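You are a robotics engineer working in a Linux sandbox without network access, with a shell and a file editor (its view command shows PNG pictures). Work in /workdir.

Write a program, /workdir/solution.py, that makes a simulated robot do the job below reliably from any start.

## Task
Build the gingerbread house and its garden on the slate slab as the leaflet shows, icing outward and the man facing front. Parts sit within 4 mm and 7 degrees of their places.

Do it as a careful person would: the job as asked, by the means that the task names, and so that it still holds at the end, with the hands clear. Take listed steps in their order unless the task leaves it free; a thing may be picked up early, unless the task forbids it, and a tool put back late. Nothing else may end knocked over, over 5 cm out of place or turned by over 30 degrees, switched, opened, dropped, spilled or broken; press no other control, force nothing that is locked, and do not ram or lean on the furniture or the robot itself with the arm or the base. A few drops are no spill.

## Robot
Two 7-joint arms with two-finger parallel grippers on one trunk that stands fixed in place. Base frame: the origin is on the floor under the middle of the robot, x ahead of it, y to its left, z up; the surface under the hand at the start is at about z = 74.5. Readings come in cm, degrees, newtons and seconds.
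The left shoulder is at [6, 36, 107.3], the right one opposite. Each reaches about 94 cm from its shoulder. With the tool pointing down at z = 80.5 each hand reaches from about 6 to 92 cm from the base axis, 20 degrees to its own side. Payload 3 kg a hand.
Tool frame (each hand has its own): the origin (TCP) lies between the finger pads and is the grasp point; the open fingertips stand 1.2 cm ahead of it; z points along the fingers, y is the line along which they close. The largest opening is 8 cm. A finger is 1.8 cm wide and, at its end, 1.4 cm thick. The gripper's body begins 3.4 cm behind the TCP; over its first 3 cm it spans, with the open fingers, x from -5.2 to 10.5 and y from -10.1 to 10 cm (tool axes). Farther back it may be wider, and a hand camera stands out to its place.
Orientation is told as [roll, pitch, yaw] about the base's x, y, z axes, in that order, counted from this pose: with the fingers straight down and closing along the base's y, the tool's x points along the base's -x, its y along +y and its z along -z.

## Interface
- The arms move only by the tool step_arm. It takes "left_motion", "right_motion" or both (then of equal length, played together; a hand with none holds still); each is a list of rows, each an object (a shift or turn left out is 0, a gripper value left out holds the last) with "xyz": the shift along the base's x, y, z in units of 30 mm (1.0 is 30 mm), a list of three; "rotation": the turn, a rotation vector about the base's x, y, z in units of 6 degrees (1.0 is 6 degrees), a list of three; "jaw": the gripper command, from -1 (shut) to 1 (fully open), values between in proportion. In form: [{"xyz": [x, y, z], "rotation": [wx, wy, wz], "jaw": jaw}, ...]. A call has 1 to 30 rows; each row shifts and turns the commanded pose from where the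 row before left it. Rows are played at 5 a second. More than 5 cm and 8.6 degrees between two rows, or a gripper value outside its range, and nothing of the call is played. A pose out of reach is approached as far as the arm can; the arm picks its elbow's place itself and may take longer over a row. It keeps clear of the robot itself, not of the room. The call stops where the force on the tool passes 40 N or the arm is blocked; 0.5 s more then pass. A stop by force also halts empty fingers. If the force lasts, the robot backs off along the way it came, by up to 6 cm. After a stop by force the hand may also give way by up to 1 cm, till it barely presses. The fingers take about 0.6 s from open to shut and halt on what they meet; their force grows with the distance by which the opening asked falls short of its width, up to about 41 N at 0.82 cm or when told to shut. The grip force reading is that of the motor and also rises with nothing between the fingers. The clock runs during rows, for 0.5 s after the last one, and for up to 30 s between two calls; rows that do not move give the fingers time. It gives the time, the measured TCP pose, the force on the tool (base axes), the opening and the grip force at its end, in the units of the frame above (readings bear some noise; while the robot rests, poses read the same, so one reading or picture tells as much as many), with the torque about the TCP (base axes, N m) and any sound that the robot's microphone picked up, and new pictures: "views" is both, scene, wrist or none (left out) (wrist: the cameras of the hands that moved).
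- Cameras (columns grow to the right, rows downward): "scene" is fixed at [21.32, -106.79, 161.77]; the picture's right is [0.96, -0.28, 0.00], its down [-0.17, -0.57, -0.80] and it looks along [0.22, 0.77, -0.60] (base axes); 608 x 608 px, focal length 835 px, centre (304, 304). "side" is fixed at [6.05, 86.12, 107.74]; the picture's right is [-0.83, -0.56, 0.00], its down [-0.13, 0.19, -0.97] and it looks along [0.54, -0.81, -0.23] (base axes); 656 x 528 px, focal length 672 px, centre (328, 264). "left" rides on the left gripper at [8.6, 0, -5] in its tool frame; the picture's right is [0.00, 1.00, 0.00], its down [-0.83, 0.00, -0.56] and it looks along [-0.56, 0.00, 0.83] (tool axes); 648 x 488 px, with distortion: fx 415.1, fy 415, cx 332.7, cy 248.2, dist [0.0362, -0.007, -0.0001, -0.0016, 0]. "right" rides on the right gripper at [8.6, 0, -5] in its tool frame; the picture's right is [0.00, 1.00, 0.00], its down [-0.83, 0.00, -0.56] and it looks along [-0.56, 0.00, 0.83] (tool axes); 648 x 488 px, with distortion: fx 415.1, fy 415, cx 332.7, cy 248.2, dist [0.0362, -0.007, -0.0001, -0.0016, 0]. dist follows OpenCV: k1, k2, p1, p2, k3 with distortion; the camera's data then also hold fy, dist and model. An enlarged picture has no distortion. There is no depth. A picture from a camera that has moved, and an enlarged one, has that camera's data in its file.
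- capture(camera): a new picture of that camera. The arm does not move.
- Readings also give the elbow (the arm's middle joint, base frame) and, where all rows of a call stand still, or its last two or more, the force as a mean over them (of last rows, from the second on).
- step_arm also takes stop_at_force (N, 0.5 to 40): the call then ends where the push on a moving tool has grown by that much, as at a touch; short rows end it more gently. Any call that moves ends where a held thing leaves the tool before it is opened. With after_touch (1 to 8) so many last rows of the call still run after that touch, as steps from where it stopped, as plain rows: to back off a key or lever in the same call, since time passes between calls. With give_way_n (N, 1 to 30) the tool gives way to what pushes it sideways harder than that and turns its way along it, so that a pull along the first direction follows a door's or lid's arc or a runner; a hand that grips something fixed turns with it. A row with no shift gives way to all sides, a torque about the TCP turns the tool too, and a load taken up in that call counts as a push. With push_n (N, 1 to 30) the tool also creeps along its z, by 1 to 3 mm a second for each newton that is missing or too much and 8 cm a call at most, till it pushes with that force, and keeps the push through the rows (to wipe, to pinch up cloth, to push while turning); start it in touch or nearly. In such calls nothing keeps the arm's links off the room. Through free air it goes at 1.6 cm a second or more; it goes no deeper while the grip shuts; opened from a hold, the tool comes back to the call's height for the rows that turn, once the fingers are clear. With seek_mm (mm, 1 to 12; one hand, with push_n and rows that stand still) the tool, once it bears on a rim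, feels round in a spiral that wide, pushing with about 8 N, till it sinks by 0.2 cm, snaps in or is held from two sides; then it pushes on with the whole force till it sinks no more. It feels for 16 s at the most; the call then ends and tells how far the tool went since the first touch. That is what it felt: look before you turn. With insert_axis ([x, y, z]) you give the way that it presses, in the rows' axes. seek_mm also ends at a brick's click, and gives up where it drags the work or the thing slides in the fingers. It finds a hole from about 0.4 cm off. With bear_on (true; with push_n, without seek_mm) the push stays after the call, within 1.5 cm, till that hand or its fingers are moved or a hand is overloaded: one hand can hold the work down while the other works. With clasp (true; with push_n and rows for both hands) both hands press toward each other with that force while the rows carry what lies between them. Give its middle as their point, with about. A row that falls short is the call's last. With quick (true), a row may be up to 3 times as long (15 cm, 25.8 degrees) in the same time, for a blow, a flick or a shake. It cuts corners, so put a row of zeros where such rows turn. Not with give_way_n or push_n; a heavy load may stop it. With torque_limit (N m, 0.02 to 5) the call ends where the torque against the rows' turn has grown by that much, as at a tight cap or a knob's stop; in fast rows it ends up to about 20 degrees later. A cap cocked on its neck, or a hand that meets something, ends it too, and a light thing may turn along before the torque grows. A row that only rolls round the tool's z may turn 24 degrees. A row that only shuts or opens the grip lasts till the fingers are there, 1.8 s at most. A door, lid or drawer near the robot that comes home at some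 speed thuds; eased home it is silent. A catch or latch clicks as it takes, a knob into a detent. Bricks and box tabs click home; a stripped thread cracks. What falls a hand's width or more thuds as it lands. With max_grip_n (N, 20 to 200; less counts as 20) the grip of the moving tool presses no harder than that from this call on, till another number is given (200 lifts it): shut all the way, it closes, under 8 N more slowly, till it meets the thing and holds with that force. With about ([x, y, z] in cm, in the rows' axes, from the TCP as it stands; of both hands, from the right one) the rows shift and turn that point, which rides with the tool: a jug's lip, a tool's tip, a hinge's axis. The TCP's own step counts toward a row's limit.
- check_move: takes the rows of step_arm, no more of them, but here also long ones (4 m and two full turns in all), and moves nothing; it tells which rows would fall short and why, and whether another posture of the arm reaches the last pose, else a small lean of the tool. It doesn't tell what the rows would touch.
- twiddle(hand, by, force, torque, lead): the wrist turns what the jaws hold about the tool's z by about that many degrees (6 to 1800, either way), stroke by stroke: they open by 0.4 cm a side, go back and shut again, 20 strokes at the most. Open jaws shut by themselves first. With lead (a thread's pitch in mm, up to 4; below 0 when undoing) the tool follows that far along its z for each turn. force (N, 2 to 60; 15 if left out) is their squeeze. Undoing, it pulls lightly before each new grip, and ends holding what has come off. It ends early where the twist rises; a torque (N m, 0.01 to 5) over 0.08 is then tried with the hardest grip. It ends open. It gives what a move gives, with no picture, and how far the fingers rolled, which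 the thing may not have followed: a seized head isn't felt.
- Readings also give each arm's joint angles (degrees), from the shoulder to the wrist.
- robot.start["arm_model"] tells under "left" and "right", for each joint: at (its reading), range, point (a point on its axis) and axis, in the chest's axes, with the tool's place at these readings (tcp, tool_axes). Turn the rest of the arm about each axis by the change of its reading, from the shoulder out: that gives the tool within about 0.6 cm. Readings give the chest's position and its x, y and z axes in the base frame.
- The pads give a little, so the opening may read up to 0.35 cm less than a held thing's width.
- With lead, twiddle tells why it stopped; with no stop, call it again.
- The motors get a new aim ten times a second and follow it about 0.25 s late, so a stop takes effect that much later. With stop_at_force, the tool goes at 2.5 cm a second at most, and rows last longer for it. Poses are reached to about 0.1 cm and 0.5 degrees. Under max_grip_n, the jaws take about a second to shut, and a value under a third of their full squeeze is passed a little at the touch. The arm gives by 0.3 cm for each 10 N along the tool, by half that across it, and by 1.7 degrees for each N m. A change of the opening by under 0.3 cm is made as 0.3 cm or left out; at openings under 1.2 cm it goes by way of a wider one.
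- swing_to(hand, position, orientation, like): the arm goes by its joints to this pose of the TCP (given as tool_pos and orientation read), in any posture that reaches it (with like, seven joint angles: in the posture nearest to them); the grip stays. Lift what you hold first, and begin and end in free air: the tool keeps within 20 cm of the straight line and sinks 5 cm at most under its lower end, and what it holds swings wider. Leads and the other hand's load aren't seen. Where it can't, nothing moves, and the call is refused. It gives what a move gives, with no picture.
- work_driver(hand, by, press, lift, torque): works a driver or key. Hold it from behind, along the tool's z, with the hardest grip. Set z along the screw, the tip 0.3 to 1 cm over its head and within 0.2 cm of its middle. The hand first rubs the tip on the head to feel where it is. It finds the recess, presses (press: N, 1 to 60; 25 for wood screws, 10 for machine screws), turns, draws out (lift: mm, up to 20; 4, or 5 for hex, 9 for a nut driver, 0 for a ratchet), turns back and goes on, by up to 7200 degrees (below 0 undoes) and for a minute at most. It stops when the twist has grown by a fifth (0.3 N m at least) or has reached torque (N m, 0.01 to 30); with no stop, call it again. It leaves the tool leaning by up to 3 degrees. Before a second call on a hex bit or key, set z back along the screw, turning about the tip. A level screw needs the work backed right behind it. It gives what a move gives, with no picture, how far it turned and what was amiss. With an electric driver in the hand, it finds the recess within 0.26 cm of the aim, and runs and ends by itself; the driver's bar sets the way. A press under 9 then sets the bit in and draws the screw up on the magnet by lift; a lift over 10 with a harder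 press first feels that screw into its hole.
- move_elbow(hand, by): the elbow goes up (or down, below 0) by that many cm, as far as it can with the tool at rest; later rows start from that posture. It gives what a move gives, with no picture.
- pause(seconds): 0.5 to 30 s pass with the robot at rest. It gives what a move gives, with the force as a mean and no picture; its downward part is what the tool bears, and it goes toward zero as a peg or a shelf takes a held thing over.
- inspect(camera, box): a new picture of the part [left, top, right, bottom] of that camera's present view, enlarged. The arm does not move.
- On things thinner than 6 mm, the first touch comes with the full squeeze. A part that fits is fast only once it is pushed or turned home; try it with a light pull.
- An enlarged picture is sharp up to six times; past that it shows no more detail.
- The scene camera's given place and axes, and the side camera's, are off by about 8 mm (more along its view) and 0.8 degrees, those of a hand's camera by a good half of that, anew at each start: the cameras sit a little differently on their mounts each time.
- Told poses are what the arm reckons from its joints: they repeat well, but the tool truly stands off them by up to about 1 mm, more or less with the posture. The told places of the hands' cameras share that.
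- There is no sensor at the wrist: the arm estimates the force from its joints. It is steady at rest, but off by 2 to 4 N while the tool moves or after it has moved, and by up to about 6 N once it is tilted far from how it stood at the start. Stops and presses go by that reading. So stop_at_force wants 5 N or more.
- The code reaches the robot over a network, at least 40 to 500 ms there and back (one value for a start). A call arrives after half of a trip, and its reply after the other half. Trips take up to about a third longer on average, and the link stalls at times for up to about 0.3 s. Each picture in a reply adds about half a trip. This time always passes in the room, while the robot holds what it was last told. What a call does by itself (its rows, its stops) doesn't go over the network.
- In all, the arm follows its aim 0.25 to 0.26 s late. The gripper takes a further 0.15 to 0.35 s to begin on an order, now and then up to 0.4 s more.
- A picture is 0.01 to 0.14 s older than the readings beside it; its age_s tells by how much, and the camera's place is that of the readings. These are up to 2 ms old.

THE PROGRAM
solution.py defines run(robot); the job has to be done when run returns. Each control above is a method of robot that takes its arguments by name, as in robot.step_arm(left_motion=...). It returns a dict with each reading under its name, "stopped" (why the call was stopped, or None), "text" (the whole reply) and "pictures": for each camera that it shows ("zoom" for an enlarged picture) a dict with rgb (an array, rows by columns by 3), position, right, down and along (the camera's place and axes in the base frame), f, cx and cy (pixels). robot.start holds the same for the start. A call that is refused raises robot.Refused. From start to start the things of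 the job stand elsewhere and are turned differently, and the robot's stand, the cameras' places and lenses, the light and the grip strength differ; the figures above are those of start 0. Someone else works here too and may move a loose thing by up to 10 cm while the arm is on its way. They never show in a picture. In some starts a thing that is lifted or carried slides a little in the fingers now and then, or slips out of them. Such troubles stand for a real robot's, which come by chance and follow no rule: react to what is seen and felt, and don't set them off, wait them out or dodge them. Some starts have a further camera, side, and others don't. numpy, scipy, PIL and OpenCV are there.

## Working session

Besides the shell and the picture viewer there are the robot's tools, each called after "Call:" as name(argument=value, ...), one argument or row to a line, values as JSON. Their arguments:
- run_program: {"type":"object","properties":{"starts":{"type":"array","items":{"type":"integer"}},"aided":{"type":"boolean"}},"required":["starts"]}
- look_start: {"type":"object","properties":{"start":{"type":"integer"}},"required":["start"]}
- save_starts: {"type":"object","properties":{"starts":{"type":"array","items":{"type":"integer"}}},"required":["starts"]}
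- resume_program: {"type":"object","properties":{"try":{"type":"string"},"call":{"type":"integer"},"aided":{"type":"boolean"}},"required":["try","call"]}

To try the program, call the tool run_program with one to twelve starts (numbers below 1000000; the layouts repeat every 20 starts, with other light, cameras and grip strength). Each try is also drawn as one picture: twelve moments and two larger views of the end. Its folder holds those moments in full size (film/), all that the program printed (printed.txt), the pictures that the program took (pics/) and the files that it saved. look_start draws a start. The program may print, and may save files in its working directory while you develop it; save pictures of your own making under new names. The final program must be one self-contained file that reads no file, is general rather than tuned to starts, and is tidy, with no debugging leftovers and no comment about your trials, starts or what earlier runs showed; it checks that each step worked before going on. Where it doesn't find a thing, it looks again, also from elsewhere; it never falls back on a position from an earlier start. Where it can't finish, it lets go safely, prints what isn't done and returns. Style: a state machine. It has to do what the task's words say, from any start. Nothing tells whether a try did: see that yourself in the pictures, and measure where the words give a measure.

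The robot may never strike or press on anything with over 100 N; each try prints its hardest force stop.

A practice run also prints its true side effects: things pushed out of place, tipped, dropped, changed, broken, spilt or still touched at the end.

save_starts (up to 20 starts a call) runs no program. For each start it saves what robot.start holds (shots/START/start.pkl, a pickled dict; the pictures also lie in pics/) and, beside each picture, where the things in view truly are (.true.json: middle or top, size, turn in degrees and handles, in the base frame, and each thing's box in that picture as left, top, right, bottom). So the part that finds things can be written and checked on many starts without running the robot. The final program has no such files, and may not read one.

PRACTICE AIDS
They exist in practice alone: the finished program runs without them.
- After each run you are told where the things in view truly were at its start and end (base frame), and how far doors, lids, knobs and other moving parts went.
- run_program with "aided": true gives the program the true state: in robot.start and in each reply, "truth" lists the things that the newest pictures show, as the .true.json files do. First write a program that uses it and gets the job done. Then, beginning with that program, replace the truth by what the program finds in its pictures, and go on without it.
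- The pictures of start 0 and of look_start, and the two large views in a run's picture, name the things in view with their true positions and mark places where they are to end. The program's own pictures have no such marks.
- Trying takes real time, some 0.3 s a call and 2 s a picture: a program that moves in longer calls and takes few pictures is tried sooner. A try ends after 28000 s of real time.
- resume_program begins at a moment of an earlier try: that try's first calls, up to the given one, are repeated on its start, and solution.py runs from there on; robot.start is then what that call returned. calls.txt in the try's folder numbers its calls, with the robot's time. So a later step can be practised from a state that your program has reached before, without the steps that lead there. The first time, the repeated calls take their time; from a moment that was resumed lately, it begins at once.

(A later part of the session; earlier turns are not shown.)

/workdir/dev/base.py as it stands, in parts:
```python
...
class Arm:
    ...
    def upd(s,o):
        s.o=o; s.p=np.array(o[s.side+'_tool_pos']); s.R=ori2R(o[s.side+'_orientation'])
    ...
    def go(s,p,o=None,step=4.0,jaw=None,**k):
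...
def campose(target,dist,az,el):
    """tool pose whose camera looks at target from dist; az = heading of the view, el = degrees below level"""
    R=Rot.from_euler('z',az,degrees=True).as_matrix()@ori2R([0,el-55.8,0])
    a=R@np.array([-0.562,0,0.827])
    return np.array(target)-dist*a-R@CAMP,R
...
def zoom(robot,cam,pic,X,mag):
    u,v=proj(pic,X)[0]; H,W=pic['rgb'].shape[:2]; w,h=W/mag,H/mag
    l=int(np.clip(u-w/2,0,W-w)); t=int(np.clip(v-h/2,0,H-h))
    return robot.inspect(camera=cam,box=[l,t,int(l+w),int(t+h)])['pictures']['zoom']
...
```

View /tmp/a.png

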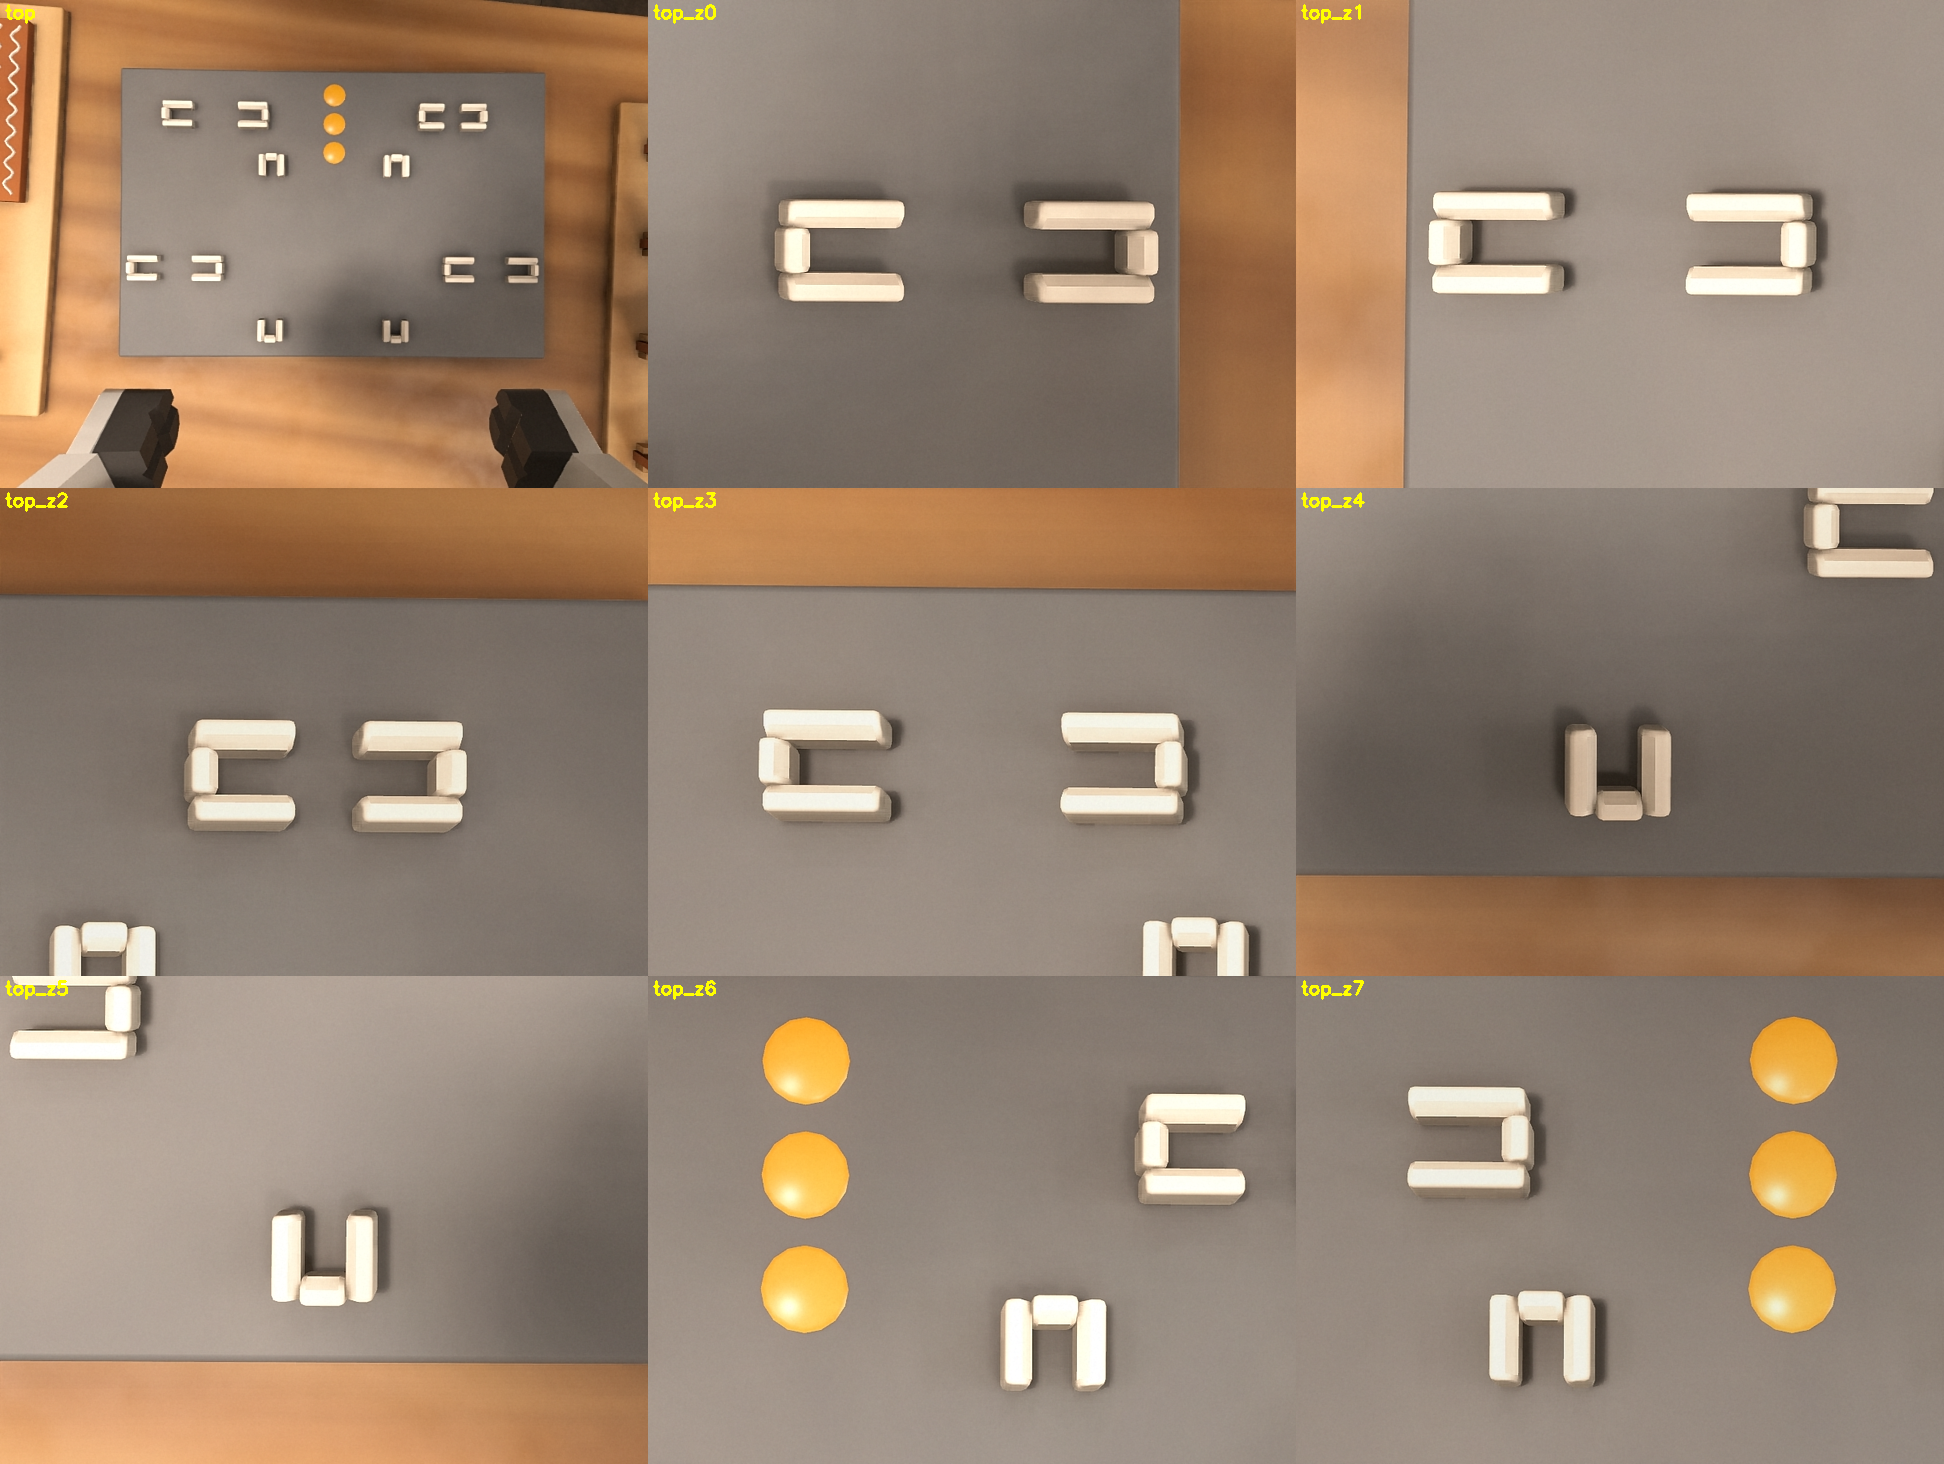

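View /tmp/b.png

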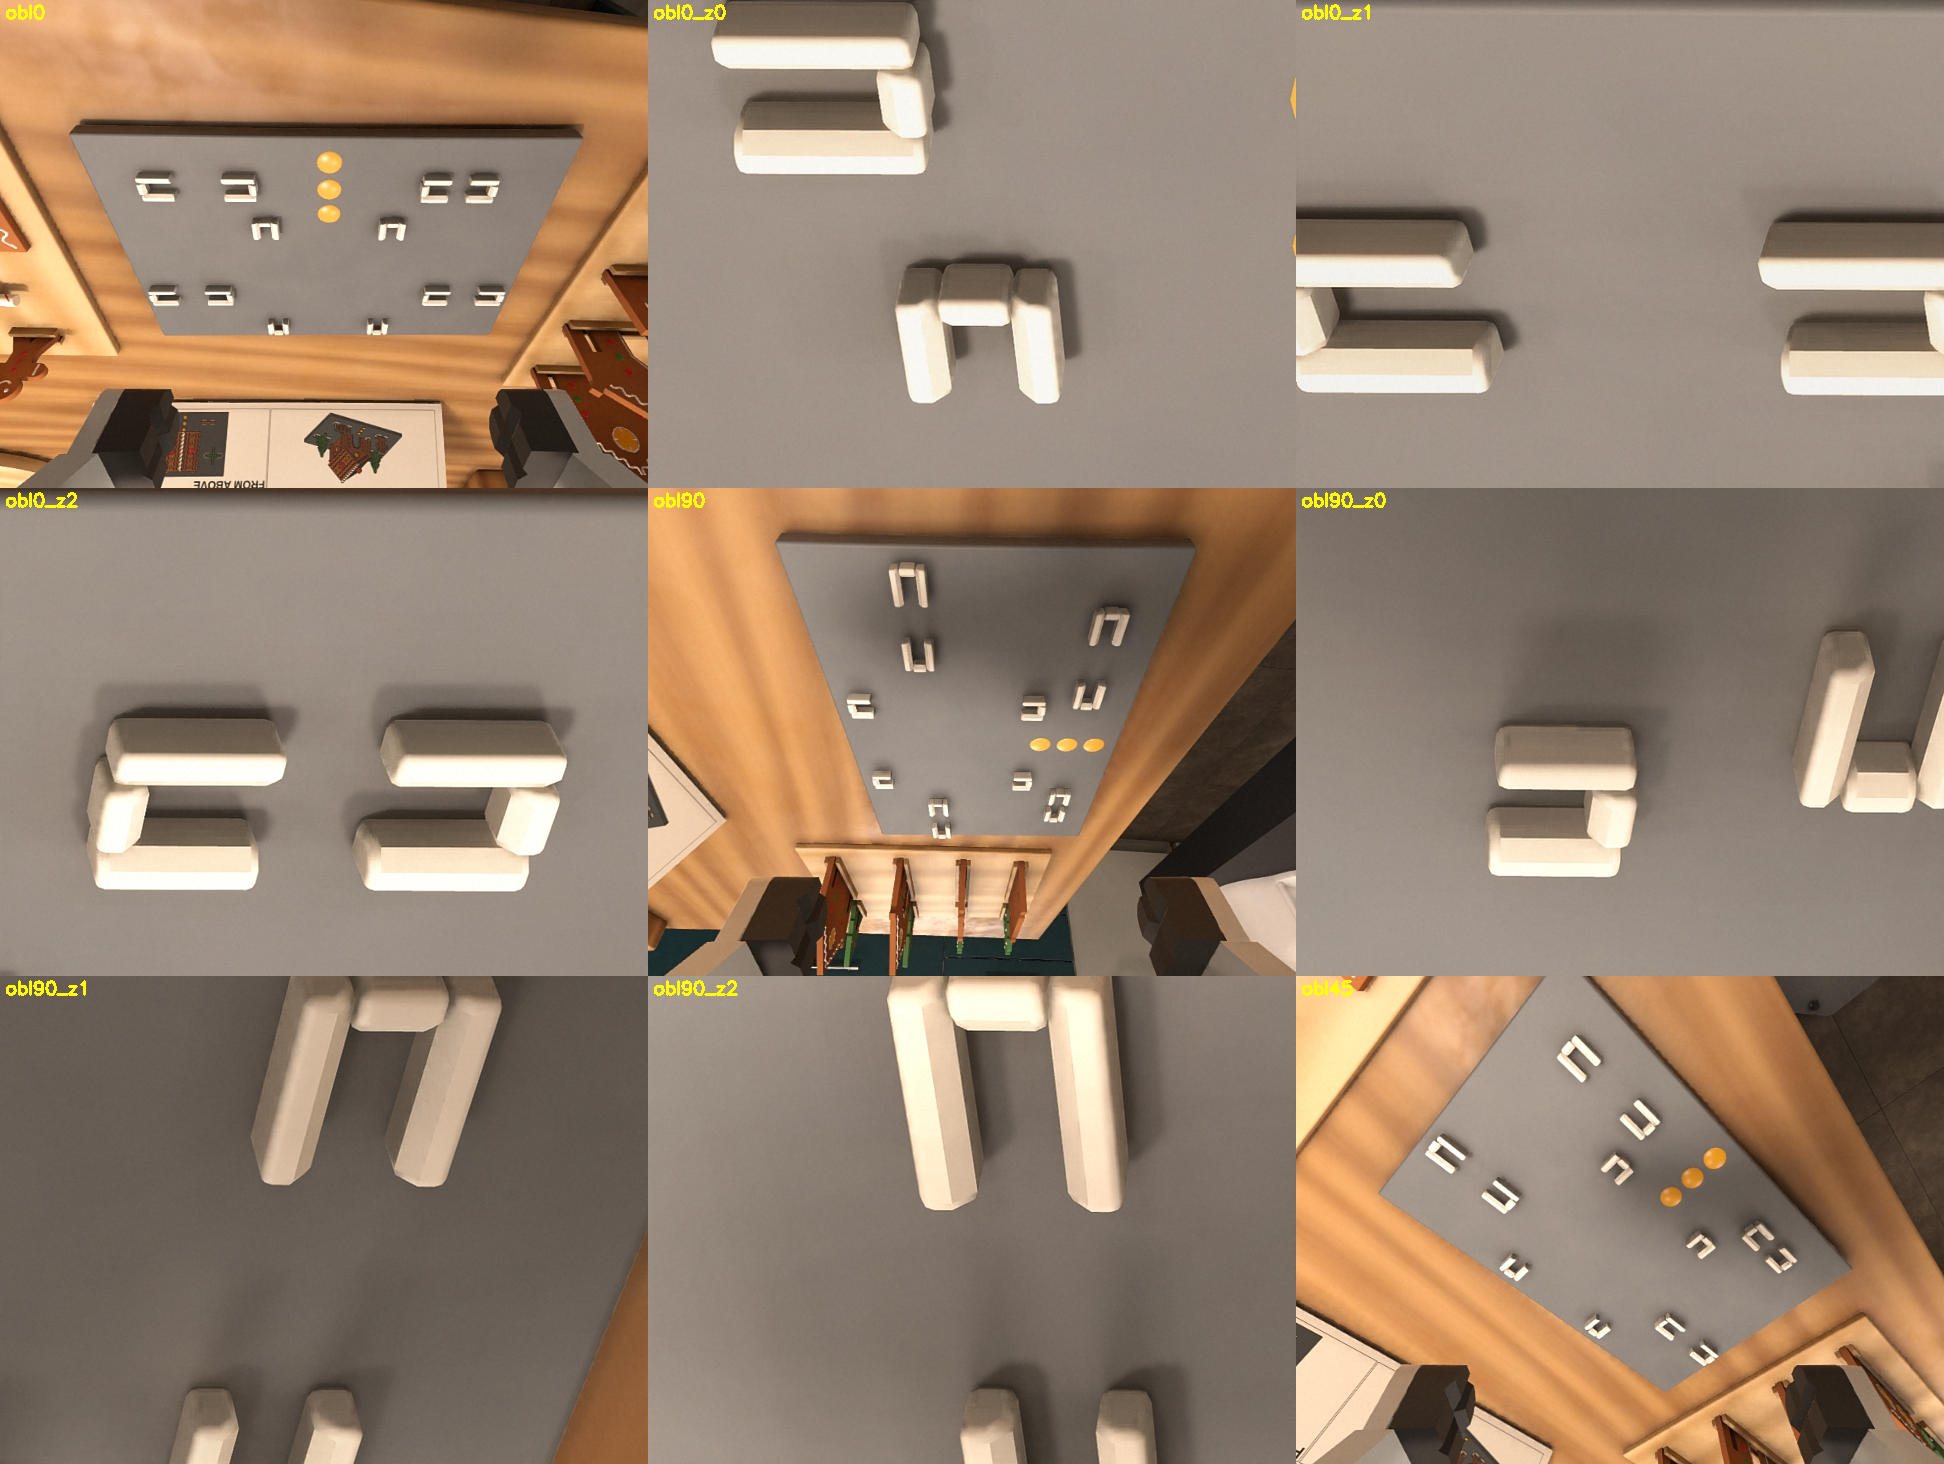

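View /tmp/c.png

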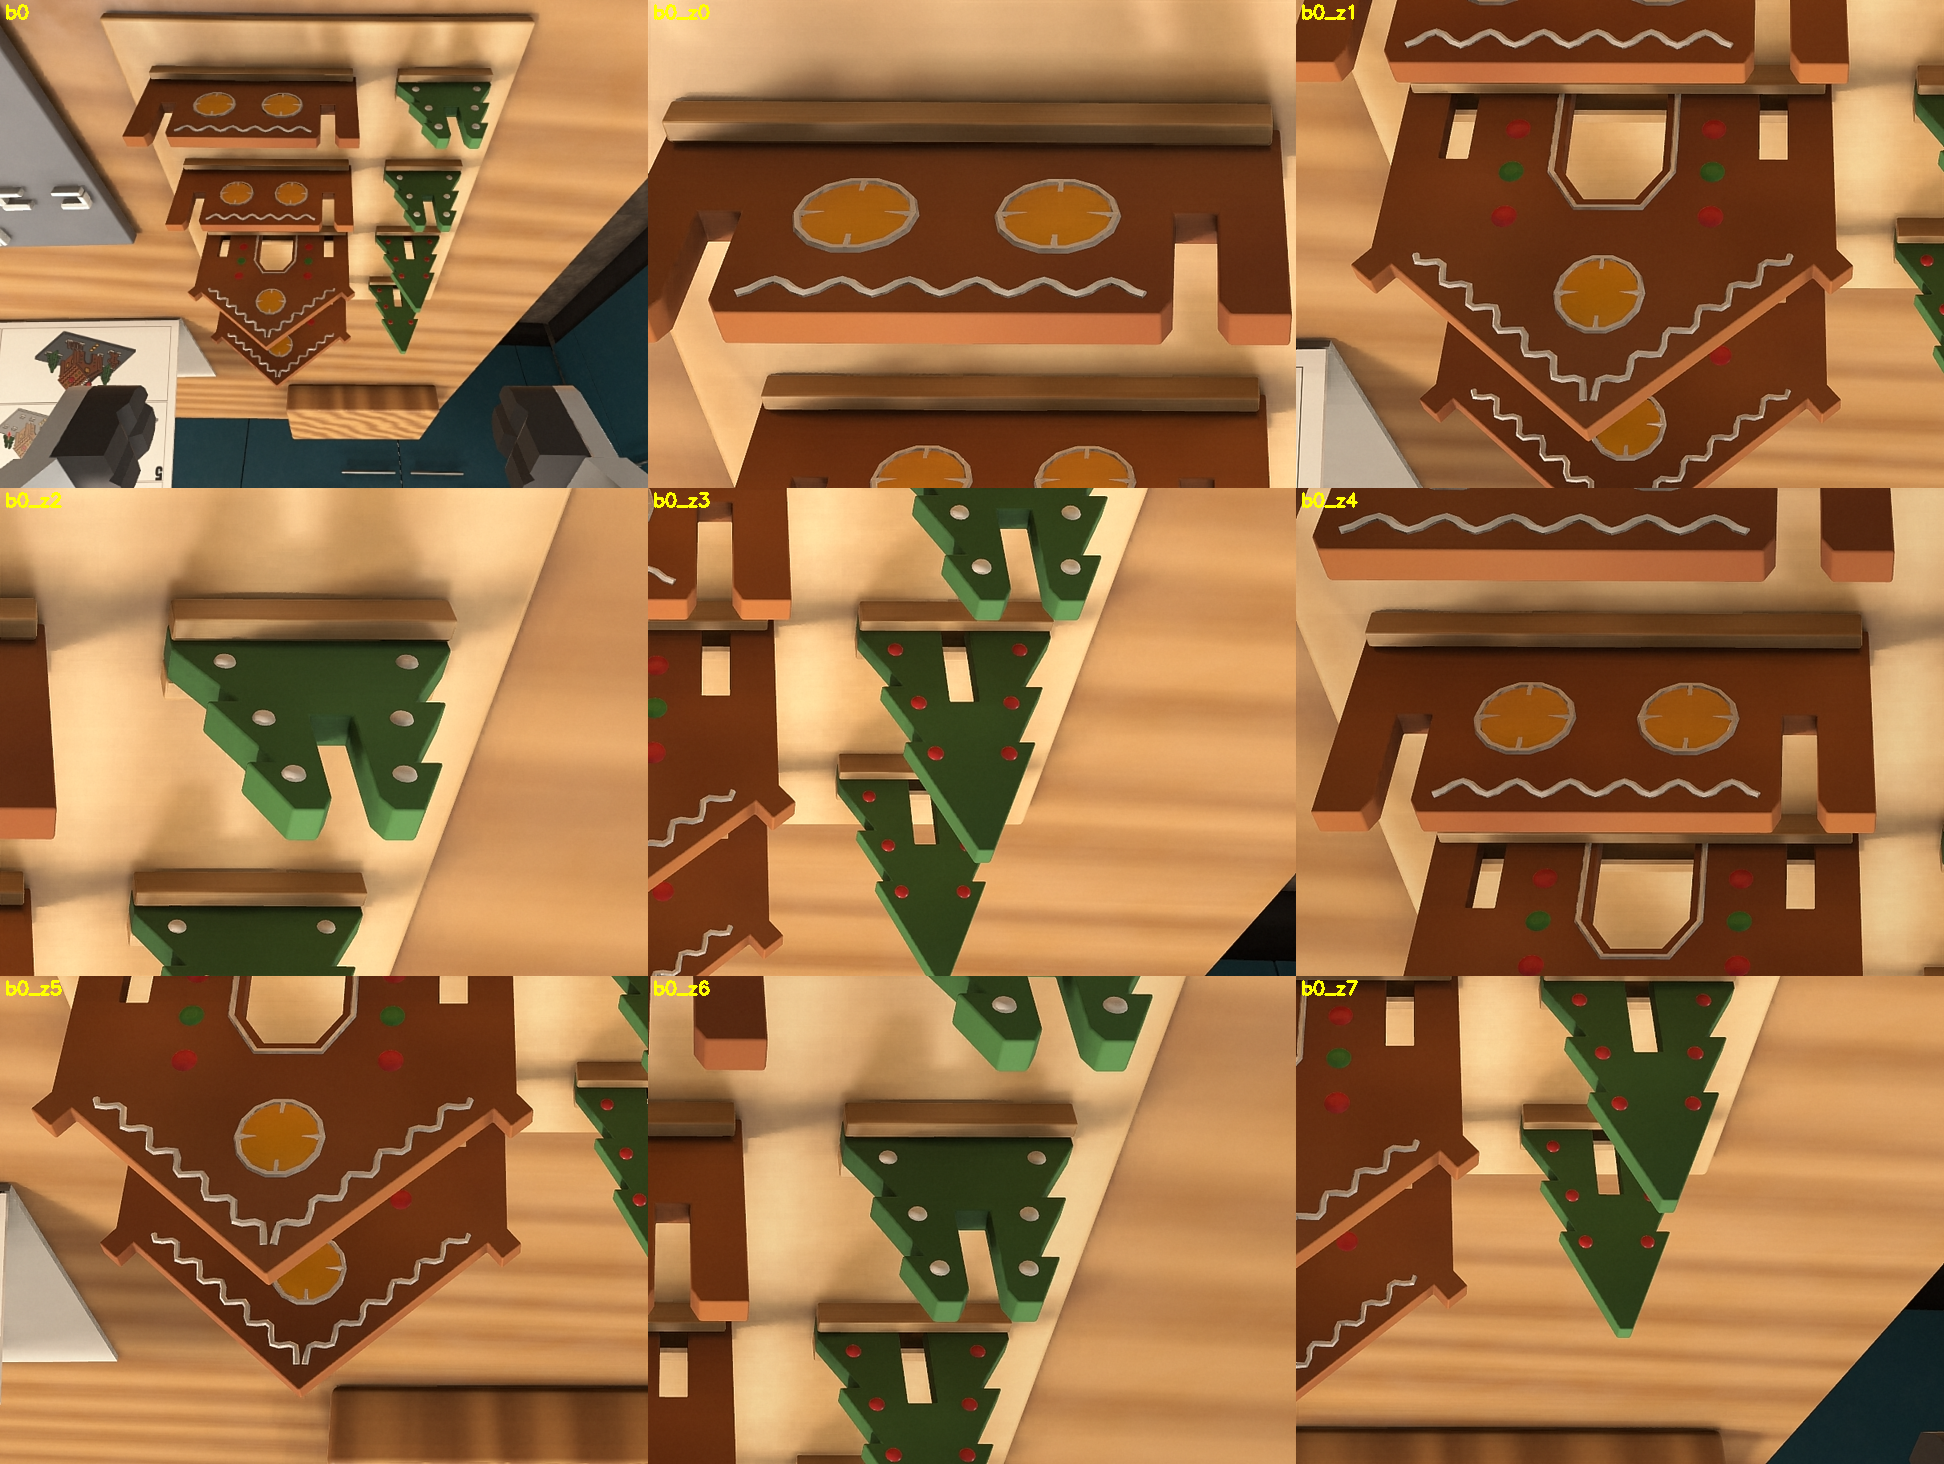

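View /tmp/d.png

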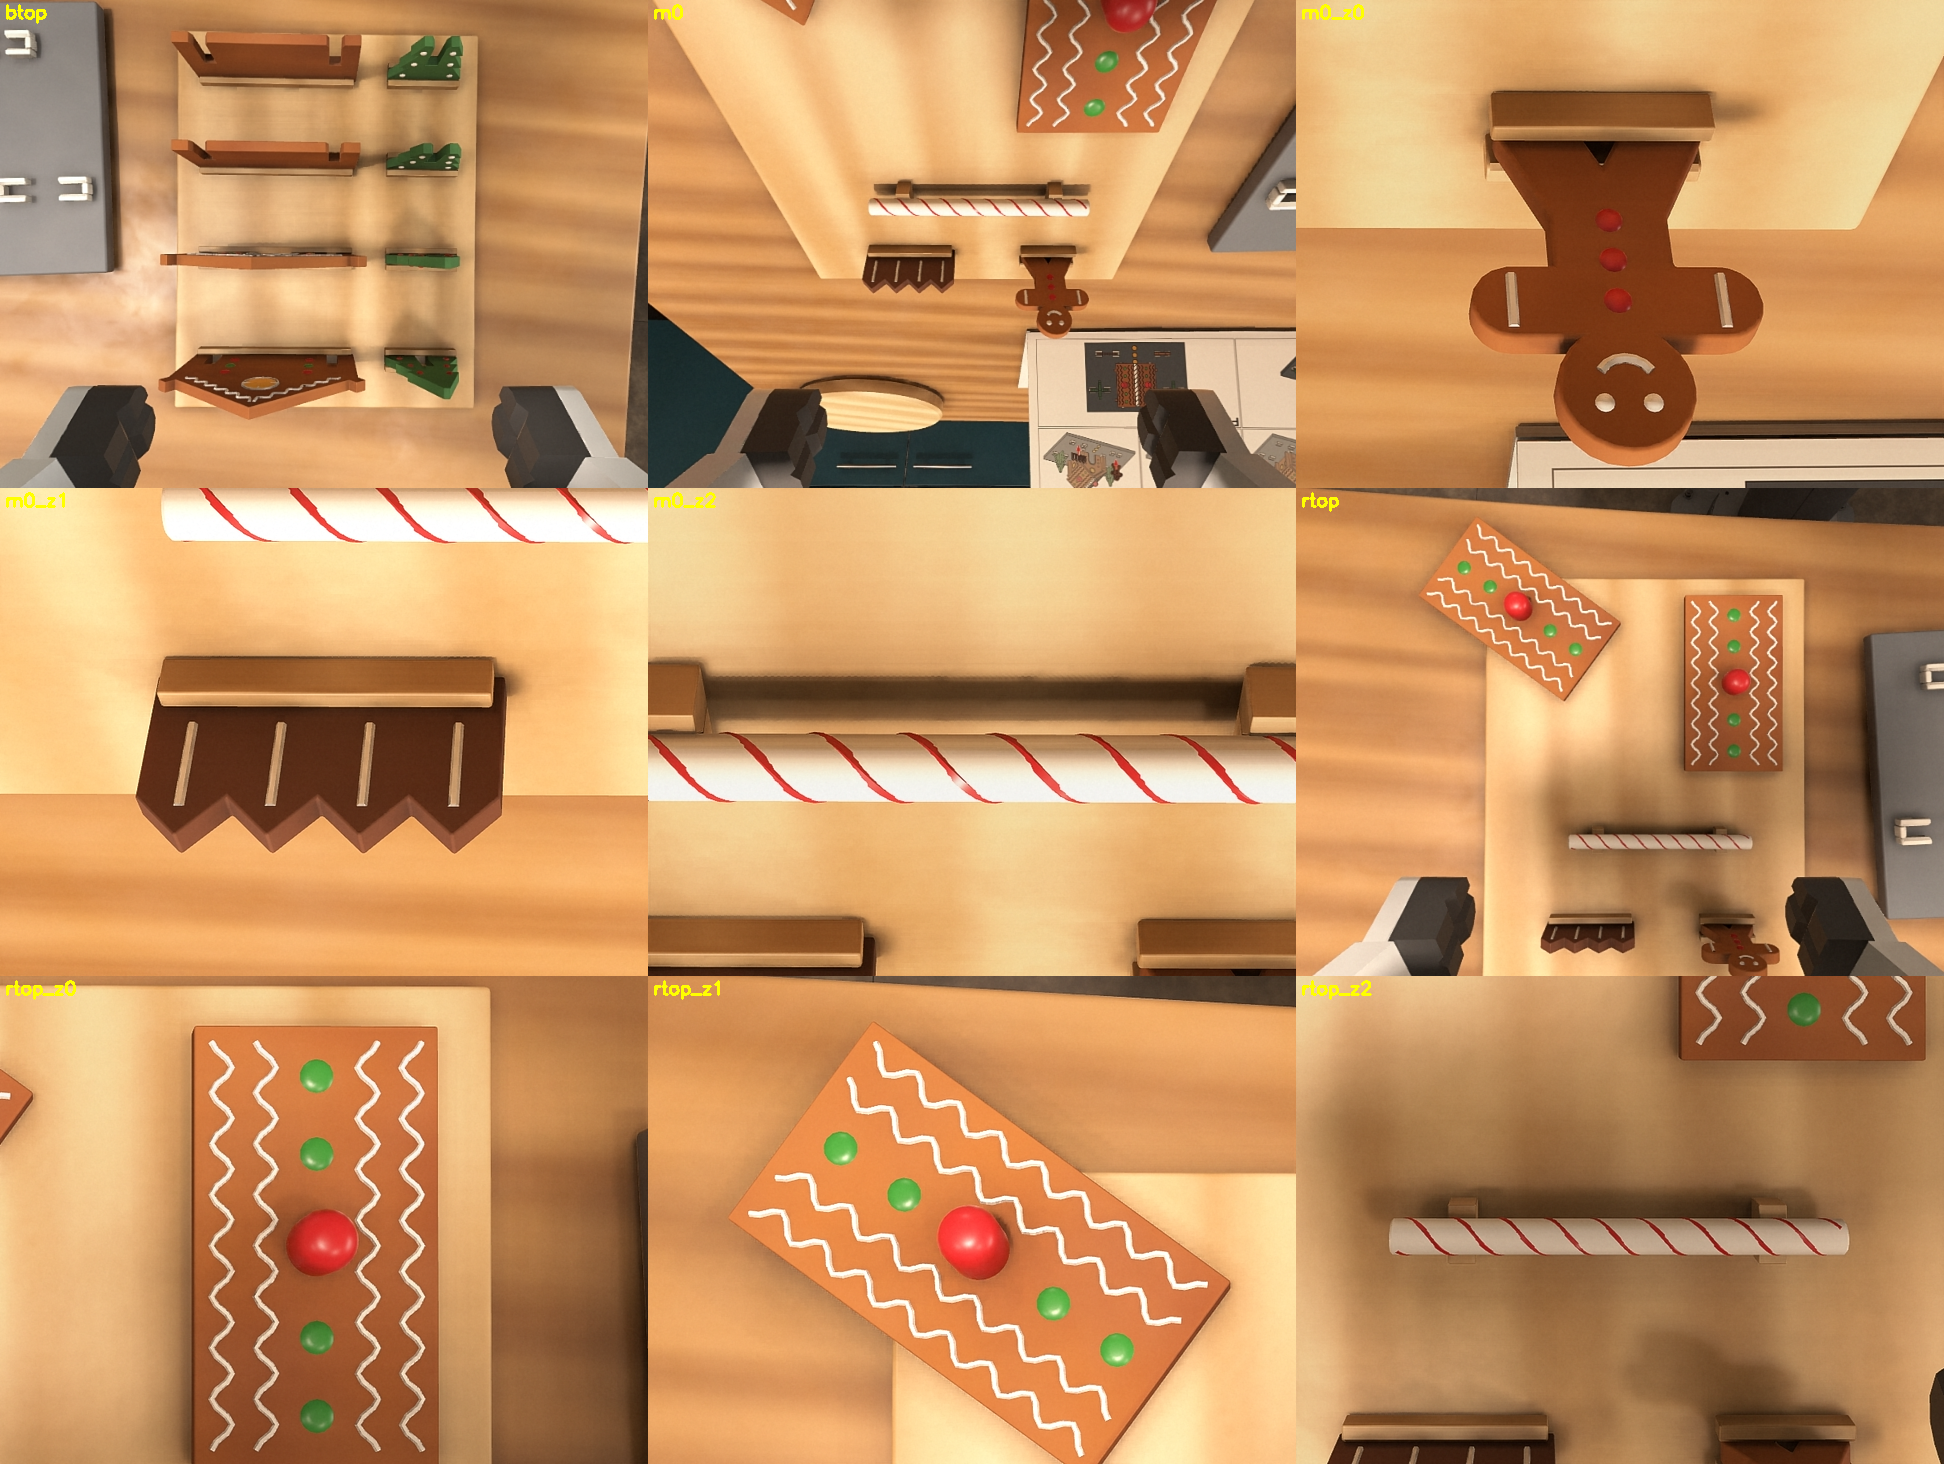

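```bash
cd /workdir; python3 - <<'E'
import json,glob,collections
S=collections.defaultdict(set)
for f in glob.glob('shots/*/pics/*.true.json'):
    for t in json.load(open(f))['things']:
        S[t['name']].add((tuple(t['size']),tuple(t['foot_top_z']),tuple(sorted(set(t)-{'name','centre','size','yaw','tilt','foot_top_z','box'}))))
for k,v in S.items(): print(k,v)
import pickle
for n in range(0,20,2):
    s=pickle.load(open(f'shots/{n}/start.pkl','rb'))
    for c in('left','right'):
        p=s['pictures'][c]; print(n,c,p['rgb'].shape,p['f'],p.get('fy'),p['cx'],p['cy'],p.get('dist'),p.get('model'),(p['position']-s[c+'_tool_pos']).round(2),p['along'])
E
cat > dev/m1.py <<'E'
import pickle,numpy as np,cv2
log=pickle.load(open('runs/004_start0/log.pkl','rb'))
D={l[0]:l[4] for l in log}
def unproj(p,uv,off):
    uv=np.array(uv,float).reshape(-1,1,2)+off
    K=np.array([[p['f'],0,p['cx']],[0,p.get('fy',p['f']),p['cy']],[0,0,1]])
    n=cv2.undistortPoints(uv,K,np.array(p.get('dist',np.zeros(5)))).reshape(-1,2)
    return n
for tag in('top','top_z6','top_z7'):
    im=D[tag]['rgb'].astype(float)
    y=(im[...,0]-im[...,2]); m=((y>110)&(im[...,1]>140)&(im[...,0]>215)).astype(np.uint8)
    m=cv2.morphologyEx(m,cv2.MORPH_CLOSE,np.ones((5,5)))
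    cs,_=cv2.findContours(m,cv2.RETR_EXTERNAL,1)
    for c in cs:
        if len(c)<30: continue
        e=cv2.fitEllipse(c)
        if e[1][0]/e[1][1]>0.9: print(tag,np.round(e[0],2),np.round(e[1],1),(unproj(D[tag],e[0],0)*415).round(2),(unproj(D[tag],e[0],.5)*415).round(2))
E
python3 dev/m1.py
```

```text
slate slab {((31.0, 21.0, 2.2), (74.5, 76.7), ())}
gingerbread wall {((12.4, 0.7, 6.0), (75.3, 81.3), ())}
gingerbread door gable {((13.3, 0.7, 11.2), (75.3, 86.5), ())}
short biscuit tree {((5.6, 0.7, 6.0), (75.3, 81.3), ())}
tall biscuit tree {((5.6, 0.7, 8.0), (75.3, 83.3), ())}
gingerbread roof {((7.2, 13.0, 2.3), (74.5, 78.1), ()), ((7.2, 13.0, 2.3), (74.5, 78.2), ()), ((7.2, 13.0, 2.3), (75.3, 77.6), ())}
gingerbread plain gable {((13.3, 0.7, 11.2), (75.3, 86.5), ())}
gingerbread man {((4.8, 0.7, 6.6), (75.3, 81.9), ())}
chocolate biscuit fence {((6.4, 0.7, 3.4), (75.3, 78.7), ())}
candy stick {((1.0, 1.0, 13.0), (76.1, 77.1), ())}
first biscuit board {((24.0, 30.0, 1.6), (74.5, 76.1), ())}
gingerbread leaflet {((42.0, 19.3, 26.5), (74.5, 101.0), ())}
second biscuit board {((24.0, 30.0, 1.8), (74.5, 76.3), ())}
0 left (488, 648, 3) 415.1 415.0 332.7 248.2 [ 0.0362 -0.007  -0.0001 -0.0016  0.    ] radial [-8.61  0.07  5.03] [ 5.618e-01  4.000e-04 -8.273e-01]
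0 right (488, 648, 3) 415.1 415.0 332.7 248.2 [ 0.0362 -0.007  -0.0001 -0.0016  0.    ] radial [-8.57  0.    5.1 ] [ 5.621e-01  7.000e-04 -8.270e-01]
2 left (488, 648, 3) 415.1 415.0 332.7 248.2 [ 0.0362 -0.007  -0.0001 -0.0016  0.    ] radial [-8.66 -0.05  5.02] [ 5.621e-01  1.000e-04 -8.270e-01]
2 right (488, 648, 3) 415.1 415.0 332.7 248.2 [ 0.0362 -0.007  -0.0001 -0.0016  0.    ] radial [-8.61  0.04  5.09] [ 5.616e-01  7.000e-04 -8.275e-01]
4 left (488, 648, 3) 415.1 415.0 332.7 248.2 [ 0.0362 -0.007  -0.0001 -0.0016  0.    ] radial [-8.62  0.05  5.  ] [ 0.5621  0.0021 -0.8271]
4 right (488, 648, 3) 415.1 415.0 332.7 248.2 [ 0.0362 -0.007  -0.0001 -0.0016  0.    ] radial [-8.67 -0.01  5.04] [ 0.5636  0.0015 -0.8261]
6 left (488, 648, 3) 415.1 415.0 332.7 248.2 [ 0.0362 -0.007  -0.0001 -0.0016  0.    ] radial [-8.69  0.04  5.01] [ 5.644e-01  2.000e-04 -8.255e-01]
6 right (488, 648, 3) 415.1 415.0 332.7 248.2 [ 0.0362 -0.007  -0.0001 -0.0016  0.    ] radial [-8.62  0.01  5.09] [ 5.633e-01  1.000e-04 -8.262e-01]
8 left (488, 648, 3) 415.1 415.0 332.7 248.2 [ 0.0362 -0.007  -0.0001 -0.0016  0.    ] radial [-8.58 -0.04  5.04] [ 5.631e-01 -2.000e-04 -8.263e-01]
8 right (488, 648, 3) 415.1 415.0 332.7 248.2 [ 0.0362 -0.007  -0.0001 -0.0016  0.    ] radial [-8.64 -0.01  5.07] [ 5.629e-01 -7.000e-04 -8.266e-01]
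10 left (488, 648, 3) 415.1 415.0 332.7 248.2 [ 0.0362 -0.007  -0.0001 -0.0016  0.    ] radial [-8.6  -0.06  5.02] [ 0.5616  0.0017 -0.8273]
10 right (488, 648, 3) 415.1 415.0 332.7 248.2 [ 0.0362 -0.007  -0.0001 -0.0016  0.    ] radial [-8.63 -0.03  5.1 ] [ 0.562   0.002  -0.8272]
12 left (488, 648, 3) 415.1 415.0 332.7 248.2 [ 0.0362 -0.007  -0.0001 -0.0016  0.    ] radial [-8.64 -0.07  5.02] [ 5.629e-01  8.000e-04 -8.265e-01]
12 right (488, 648, 3) 415.1 415.0 332.7 248.2 [ 0.0362 -0.007  -0.0001 -0.0016  0.    ] radial [-8.63 -0.01  5.11] [ 0.5631  0.0012 -0.8263]
14 left (488, 648, 3) 415.1 415.0 332.7 248.2 [ 0.0362 -0.007  -0.0001 -0.0016  0.    ] radial [-8.68  0.04  5.03] [ 0.5631 -0.     -0.8264]
14 right (488, 648, 3) 415.1 415.0 332.7 248.2 [ 0.0362 -0.007  -0.0001 -0.0016  0.    ] radial [-8.6   0.    5.09] [ 5.636e-01 -5.000e-04 -8.260e-01]
16 left (488, 648, 3) 415.1 415.0 332.7 248.2 [ 0.0362 -0.007  -0.0001 -0.0016  0.    ] radial [-8.66  0.    5.04] [ 5.634e-01  8.000e-04 -8.262e-01]
16 right (488, 648, 3) 415.1 415.0 332.7 248.2 [ 0.0362 -0.007  -0.0001 -0.0016  0.    ] radial [-8.64  0.01  5.08] [ 5.615e-01  6.000e-04 -8.275e-01]
18 left (488, 648, 3) 415.1 415.0 332.7 248.2 [ 0.0362 -0.007  -0.0001 -0.0016  0.    ] radial [-8.66 -0.07  5.  ] [ 5.614e-01  6.000e-04 -8.276e-01]
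18 right (488, 648, 3) 415.1 415.0 332.7 248.2 [ 0.0362 -0.007  -0.0001 -0.0016  0.    ] radial [-8.65  0.    5.07] [ 0.5619  0.0009 -0.8273]
top [333.73 152.43] [20.1 20.2] [[  1.06 -95.59]] [[  1.56 -95.09]]
top [333.95 123.72] [19.7 20.3] [[   1.3  -124.07]] [[   1.8  -123.58]]
top [334.1   94.96] [19.8 20.1] [[   1.49 -152.5 ]] [[   1.98 -152.01]]
top_z6 [156.05 312.78] [85.1 85.2] [[  1.31 -95.36]] [[  1.43 -95.23]]
top_z6 [156.83 198.58] [85.  85.1] [[   1.5  -123.84]] [[   1.63 -123.71]]
top_z6 [157.64  84.57] [84.9 85.1] [[   1.71 -152.28]] [[   1.83 -152.15]]
top_z7 [495.65 312.74] [84.7 84.9] [[  1.36 -95.38]] [[  1.48 -95.25]]
top_z7 [496.44 198.31] [84.6 84.7] [[   1.55 -123.86]] [[   1.68 -123.74]]
top_z7 [497.27  84.05] [84.4 84.7] [[   1.76 -152.3 ]] [[   1.88 -152.18]]
```

```bash
cd /workdir; cat > dev/m2.py <<'E'
import pickle,numpy as np,cv2,json,glob
from scipy.spatial.transform import Rotation as Rot
log=pickle.load(open('runs/004_start0/log.pkl','rb'))
Cn=np.array([[0,1,0],[-0.827,0,-0.5621],[-0.5621,0,0.827]]).T
for tag,side,p,R,pic in log:
    if '_z' in tag and not tag.endswith('z0'): continue
    C=np.array([pic['right'],pic['down'],pic['along']]).T
    print(tag,side,(R.T@(pic['position']-p)).round(2),Rot.from_matrix((R@Cn).T@C).as_rotvec(degrees=True).round(2),pic['age_s'],pic['position'])
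D={l[0]:l[4] for l in log}
# register zoom against base
def remap(z,b,off):
    H,W=z['rgb'].shape[:2]; u,v=np.meshgrid(np.arange(W),np.arange(H))
    x=(u+off-z['cx'])/z['f']; y=(v+off-z['cy'])/z['f']
    k1,k2,p1,p2,k3=b['dist']; r2=x*x+y*y; q=1+k1*r2+k2*r2*r2
    x,y=x*q+2*p1*x*y+p2*(r2+2*x*x),y*q+p1*(r2+2*y*y)+2*p2*x*y
    return cv2.remap(b['rgb'],(b['cx']+b['f']*x-off).astype('f4'),(b['cy']+b['fy']*y-off).astype('f4'),cv2.INTER_CUBIC)
for t in D:
    if '_z' not in t: continue
    b=D[t.split('_')[0]]; z=D[t]; mag=z['f']/b['f']
    a=remap(z,b,0.5)[...,2].astype('f4'); c=cv2.GaussianBlur(z['rgb'][...,2].astype('f4'),(0,0),mag*0.6)
    w=np.eye(2,3,dtype='f4')
    cc,w=cv2.findTransformECC(cv2.GaussianBlur(a,(0,0),mag*.5),cv2.GaussianBlur(c,(0,0),mag*.5),w,cv2.MOTION_TRANSLATION)
    print(t,round(mag,2),(w[:,2]/mag).round(2),round(cc,3))
for f in glob.glob('shots/*/pics/000_scene.true.json'):
    for t in json.load(open(f))['things']:
        if 'roof' in t['name'] and t['tilt']: print(f,t)
E
python3 dev/m2.py
```

```text
top right [ 8.67  0.01 -5.11] [-0.03  0.07 -0.05] 0.083 [ 52.77   4.14 105.85]
top_z0 right [ 8.67  0.01 -5.11] [-0.03  0.07 -0.05] 0.091 [ 52.77   4.14 105.85]
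obl0 right [ 8.57 -0.02 -5.1 ] [-0.01  0.04 -0.01] 0.09 [27.31  1.56 98.42]
obl0_z0 right [ 8.57 -0.02 -5.1 ] [-0.01  0.04 -0.01] 0.114 [27.31  1.56 98.42]
obl90 right [ 8.58 -0.06 -5.08] [-0.05  0.04  0.01] 0.106 [ 52.47 -20.57  96.28]
obl90_z0 right [ 8.58 -0.06 -5.08] [-0.05  0.04  0.01] 0.093 [ 52.47 -20.57  96.28]
obl45 right [ 8.6  -0.04 -5.1 ] [-0.01  0.06 -0.  ] 0.084 [ 39.53  -8.35 103.49]
oblm60 right [ 8.63  0.01 -5.11] [ 0.07  0.   -0.  ] 0.091 [ 41.13  14.25 104.83]
b0 left [ 8.63  0.1  -5.01] [-0.07  0.02  0.05] 0.096 [27.31 36.19 99.41]
b0_z0 left [ 8.63  0.1  -5.01] [-0.07  0.02  0.05] 0.103 [27.31 36.19 99.41]
btop left [ 8.62  0.1  -5.  ] [0.02 0.04 0.03] 0.089 [ 55.3   37.49 109.02]
m0 right [ 8.58  0.01 -5.04] [-0.01 -0.02  0.02] 0.087 [ 38.77 -28.1   92.94]
m0_z0 right [ 8.58  0.01 -5.04] [-0.01 -0.02  0.02] 0.097 [ 38.77 -28.1   92.94]
rtop right [ 8.64 -0.02 -5.12] [-0.03  0.07 -0.  ] 0.105 [ 50.05 -29.89 106.04]
rtop_z0 right [ 8.62 -0.02 -5.12] [-0.03  0.07 -0.  ] 0.092 [ 50.06 -29.89 106.03]
top_z0 4.0 [-0.08  0.01] 0.99
top_z1 4.01 [-0.    0.02] 0.989
top_z2 4.03 [-0.08 -0.01] 0.993
top_z3 4.03 [-0.1 -0. ] 0.99
top_z4 4.01 [-0.07 -0.07] 0.987
top_z5 4.01 [-0.02 -0.03] 0.991
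top_z6 4.01 [-0.13 -0.  ] 0.986
top_z7 4.02 [-0.08 -0.07] 0.981
obl0_z0 6.02 [-0.1  -0.14] 0.983
obl0_z1 6.04 [-0.05 -0.17] 0.979
obl0_z2 6.04 [-0.12 -0.15] 0.989
obl90_z0 6.01 [-0.09 -0.05] 0.986
obl90_z1 6.03 [-0.1  -0.11] 0.983
obl90_z2 6.03 [-0.01  0.02] 0.988
b0_z0 3.03 [-0.04 -0.04] 0.994
b0_z1 3.02 [-0.02 -0.05] 0.994
b0_z2 3.02 [-0.05 -0.2 ] 0.995
b0_z3 3.01 [-0.02 -0.07] 0.994
b0_z4 3.02 [-0.02 -0.03] 0.994
b0_z5 3.01 [-0.04 -0.02] 0.994
b0_z6 3.02 [-0.07 -0.12] 0.994
b0_z7 3.01 [-0.03 -0.09] 0.993
m0_z0 4.0 [-0.04  0.  ] 0.991
m0_z1 4.0 [-0.04 -0.14] 0.994
m0_z2 4.01 [-0.17 -0.13] 0.993
rtop_z0 2.51 [-0.06  0.  ] 0.994
rtop_z1 2.53 [0.01 0.08] 0.99
rtop_z2 2.51 [-0.12 -0.01] 0.993
shots/13/pics/000_scene.true.json {'name': 'gingerbread roof', 'centre': [42.7, -27.3, 76.3], 'size': [7.2, 13.0, 2.3], 'yaw': -5.0, 'tilt': 10, 'foot_top_z': [74.5, 78.1], 'box': [213, 375, 286, 475]}
shots/7/pics/000_scene.true.json {'name': 'gingerbread roof', 'centre': [27.6, -29.7, 76.4], 'size': [7.2, 13.0, 2.3], 'yaw': -5.0, 'tilt': 11, 'foot_top_z': [74.5, 78.2], 'box': [217, 376, 288, 462]}
```

```bash
cd /workdir; cat dev/base.py > solution.py; cat >> solution.py <<'E'
def run(robot):
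    L=Arm(robot,'left'); R=Arm(robot,'right'); log=[]
    def shot(A,tag,zs=()):
        o=robot.pause(seconds=0.5); L.upd(o); R.upd(o)
        pic=robot.capture(camera=A.side)['pictures'][A.side]
        log.append((tag,A.side,A.p,A.R,pic,L.p,L.R,o['left_grip_width'],o['right_grip_width']))
        for i,(X,m) in enumerate(zs):
            log.append((f'{tag}_z{i}',A.side,A.p,A.R,zoom(robot,A.side,pic,X,m),L.p,L.R,o['left_grip_width'],o['right_grip_width']))
    R.go([55,-20,108],[0,0,0])
    c=np.array([52,18,103.])
    R.go(*campose(c+[0,0,3],40,90,0))
    L.go(c,[0,0,0])
    shot(R,'side',[(c+[0,0,5],1.8),(c+[0,-4,1],5)])
    L.go(c,[0,0,-90])
    shot(R,'front',[(c+[0,0,5],1.6),(c+[0,0,1],3),(c+[4.5,0,1],6)])
    L.go(c,[0,0,-90],jaw=-0.8); robot.pause(seconds=1)
    shot(R,'frontshut',[(c+[0,0,1],5)])
    for j in(-0.8,-0.3,1):
        L.go(c,[0,0,-90],jaw=j); robot.pause(seconds=1)
        shot(L,f'own{j}',[(L.p+L.R@np.array([0,2*(j+1),0]),3)])
    L.go(c,[0,0,-180])
    shot(R,'side2',[(c+[0,0,5],1.8)])
    L.go(c,[0,0,-90])
    L.go(c+[0,-3,3],[-80,0,0]@np.eye(3) if 0 else Rot.from_euler('x',-80,degrees=True).as_matrix()@L.R)
    shot(R,'below',[(c+[0,0,3],1.5)])
    pickle.dump(log,open('log.pkl','wb'))
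E
```

```text
(no output)
```

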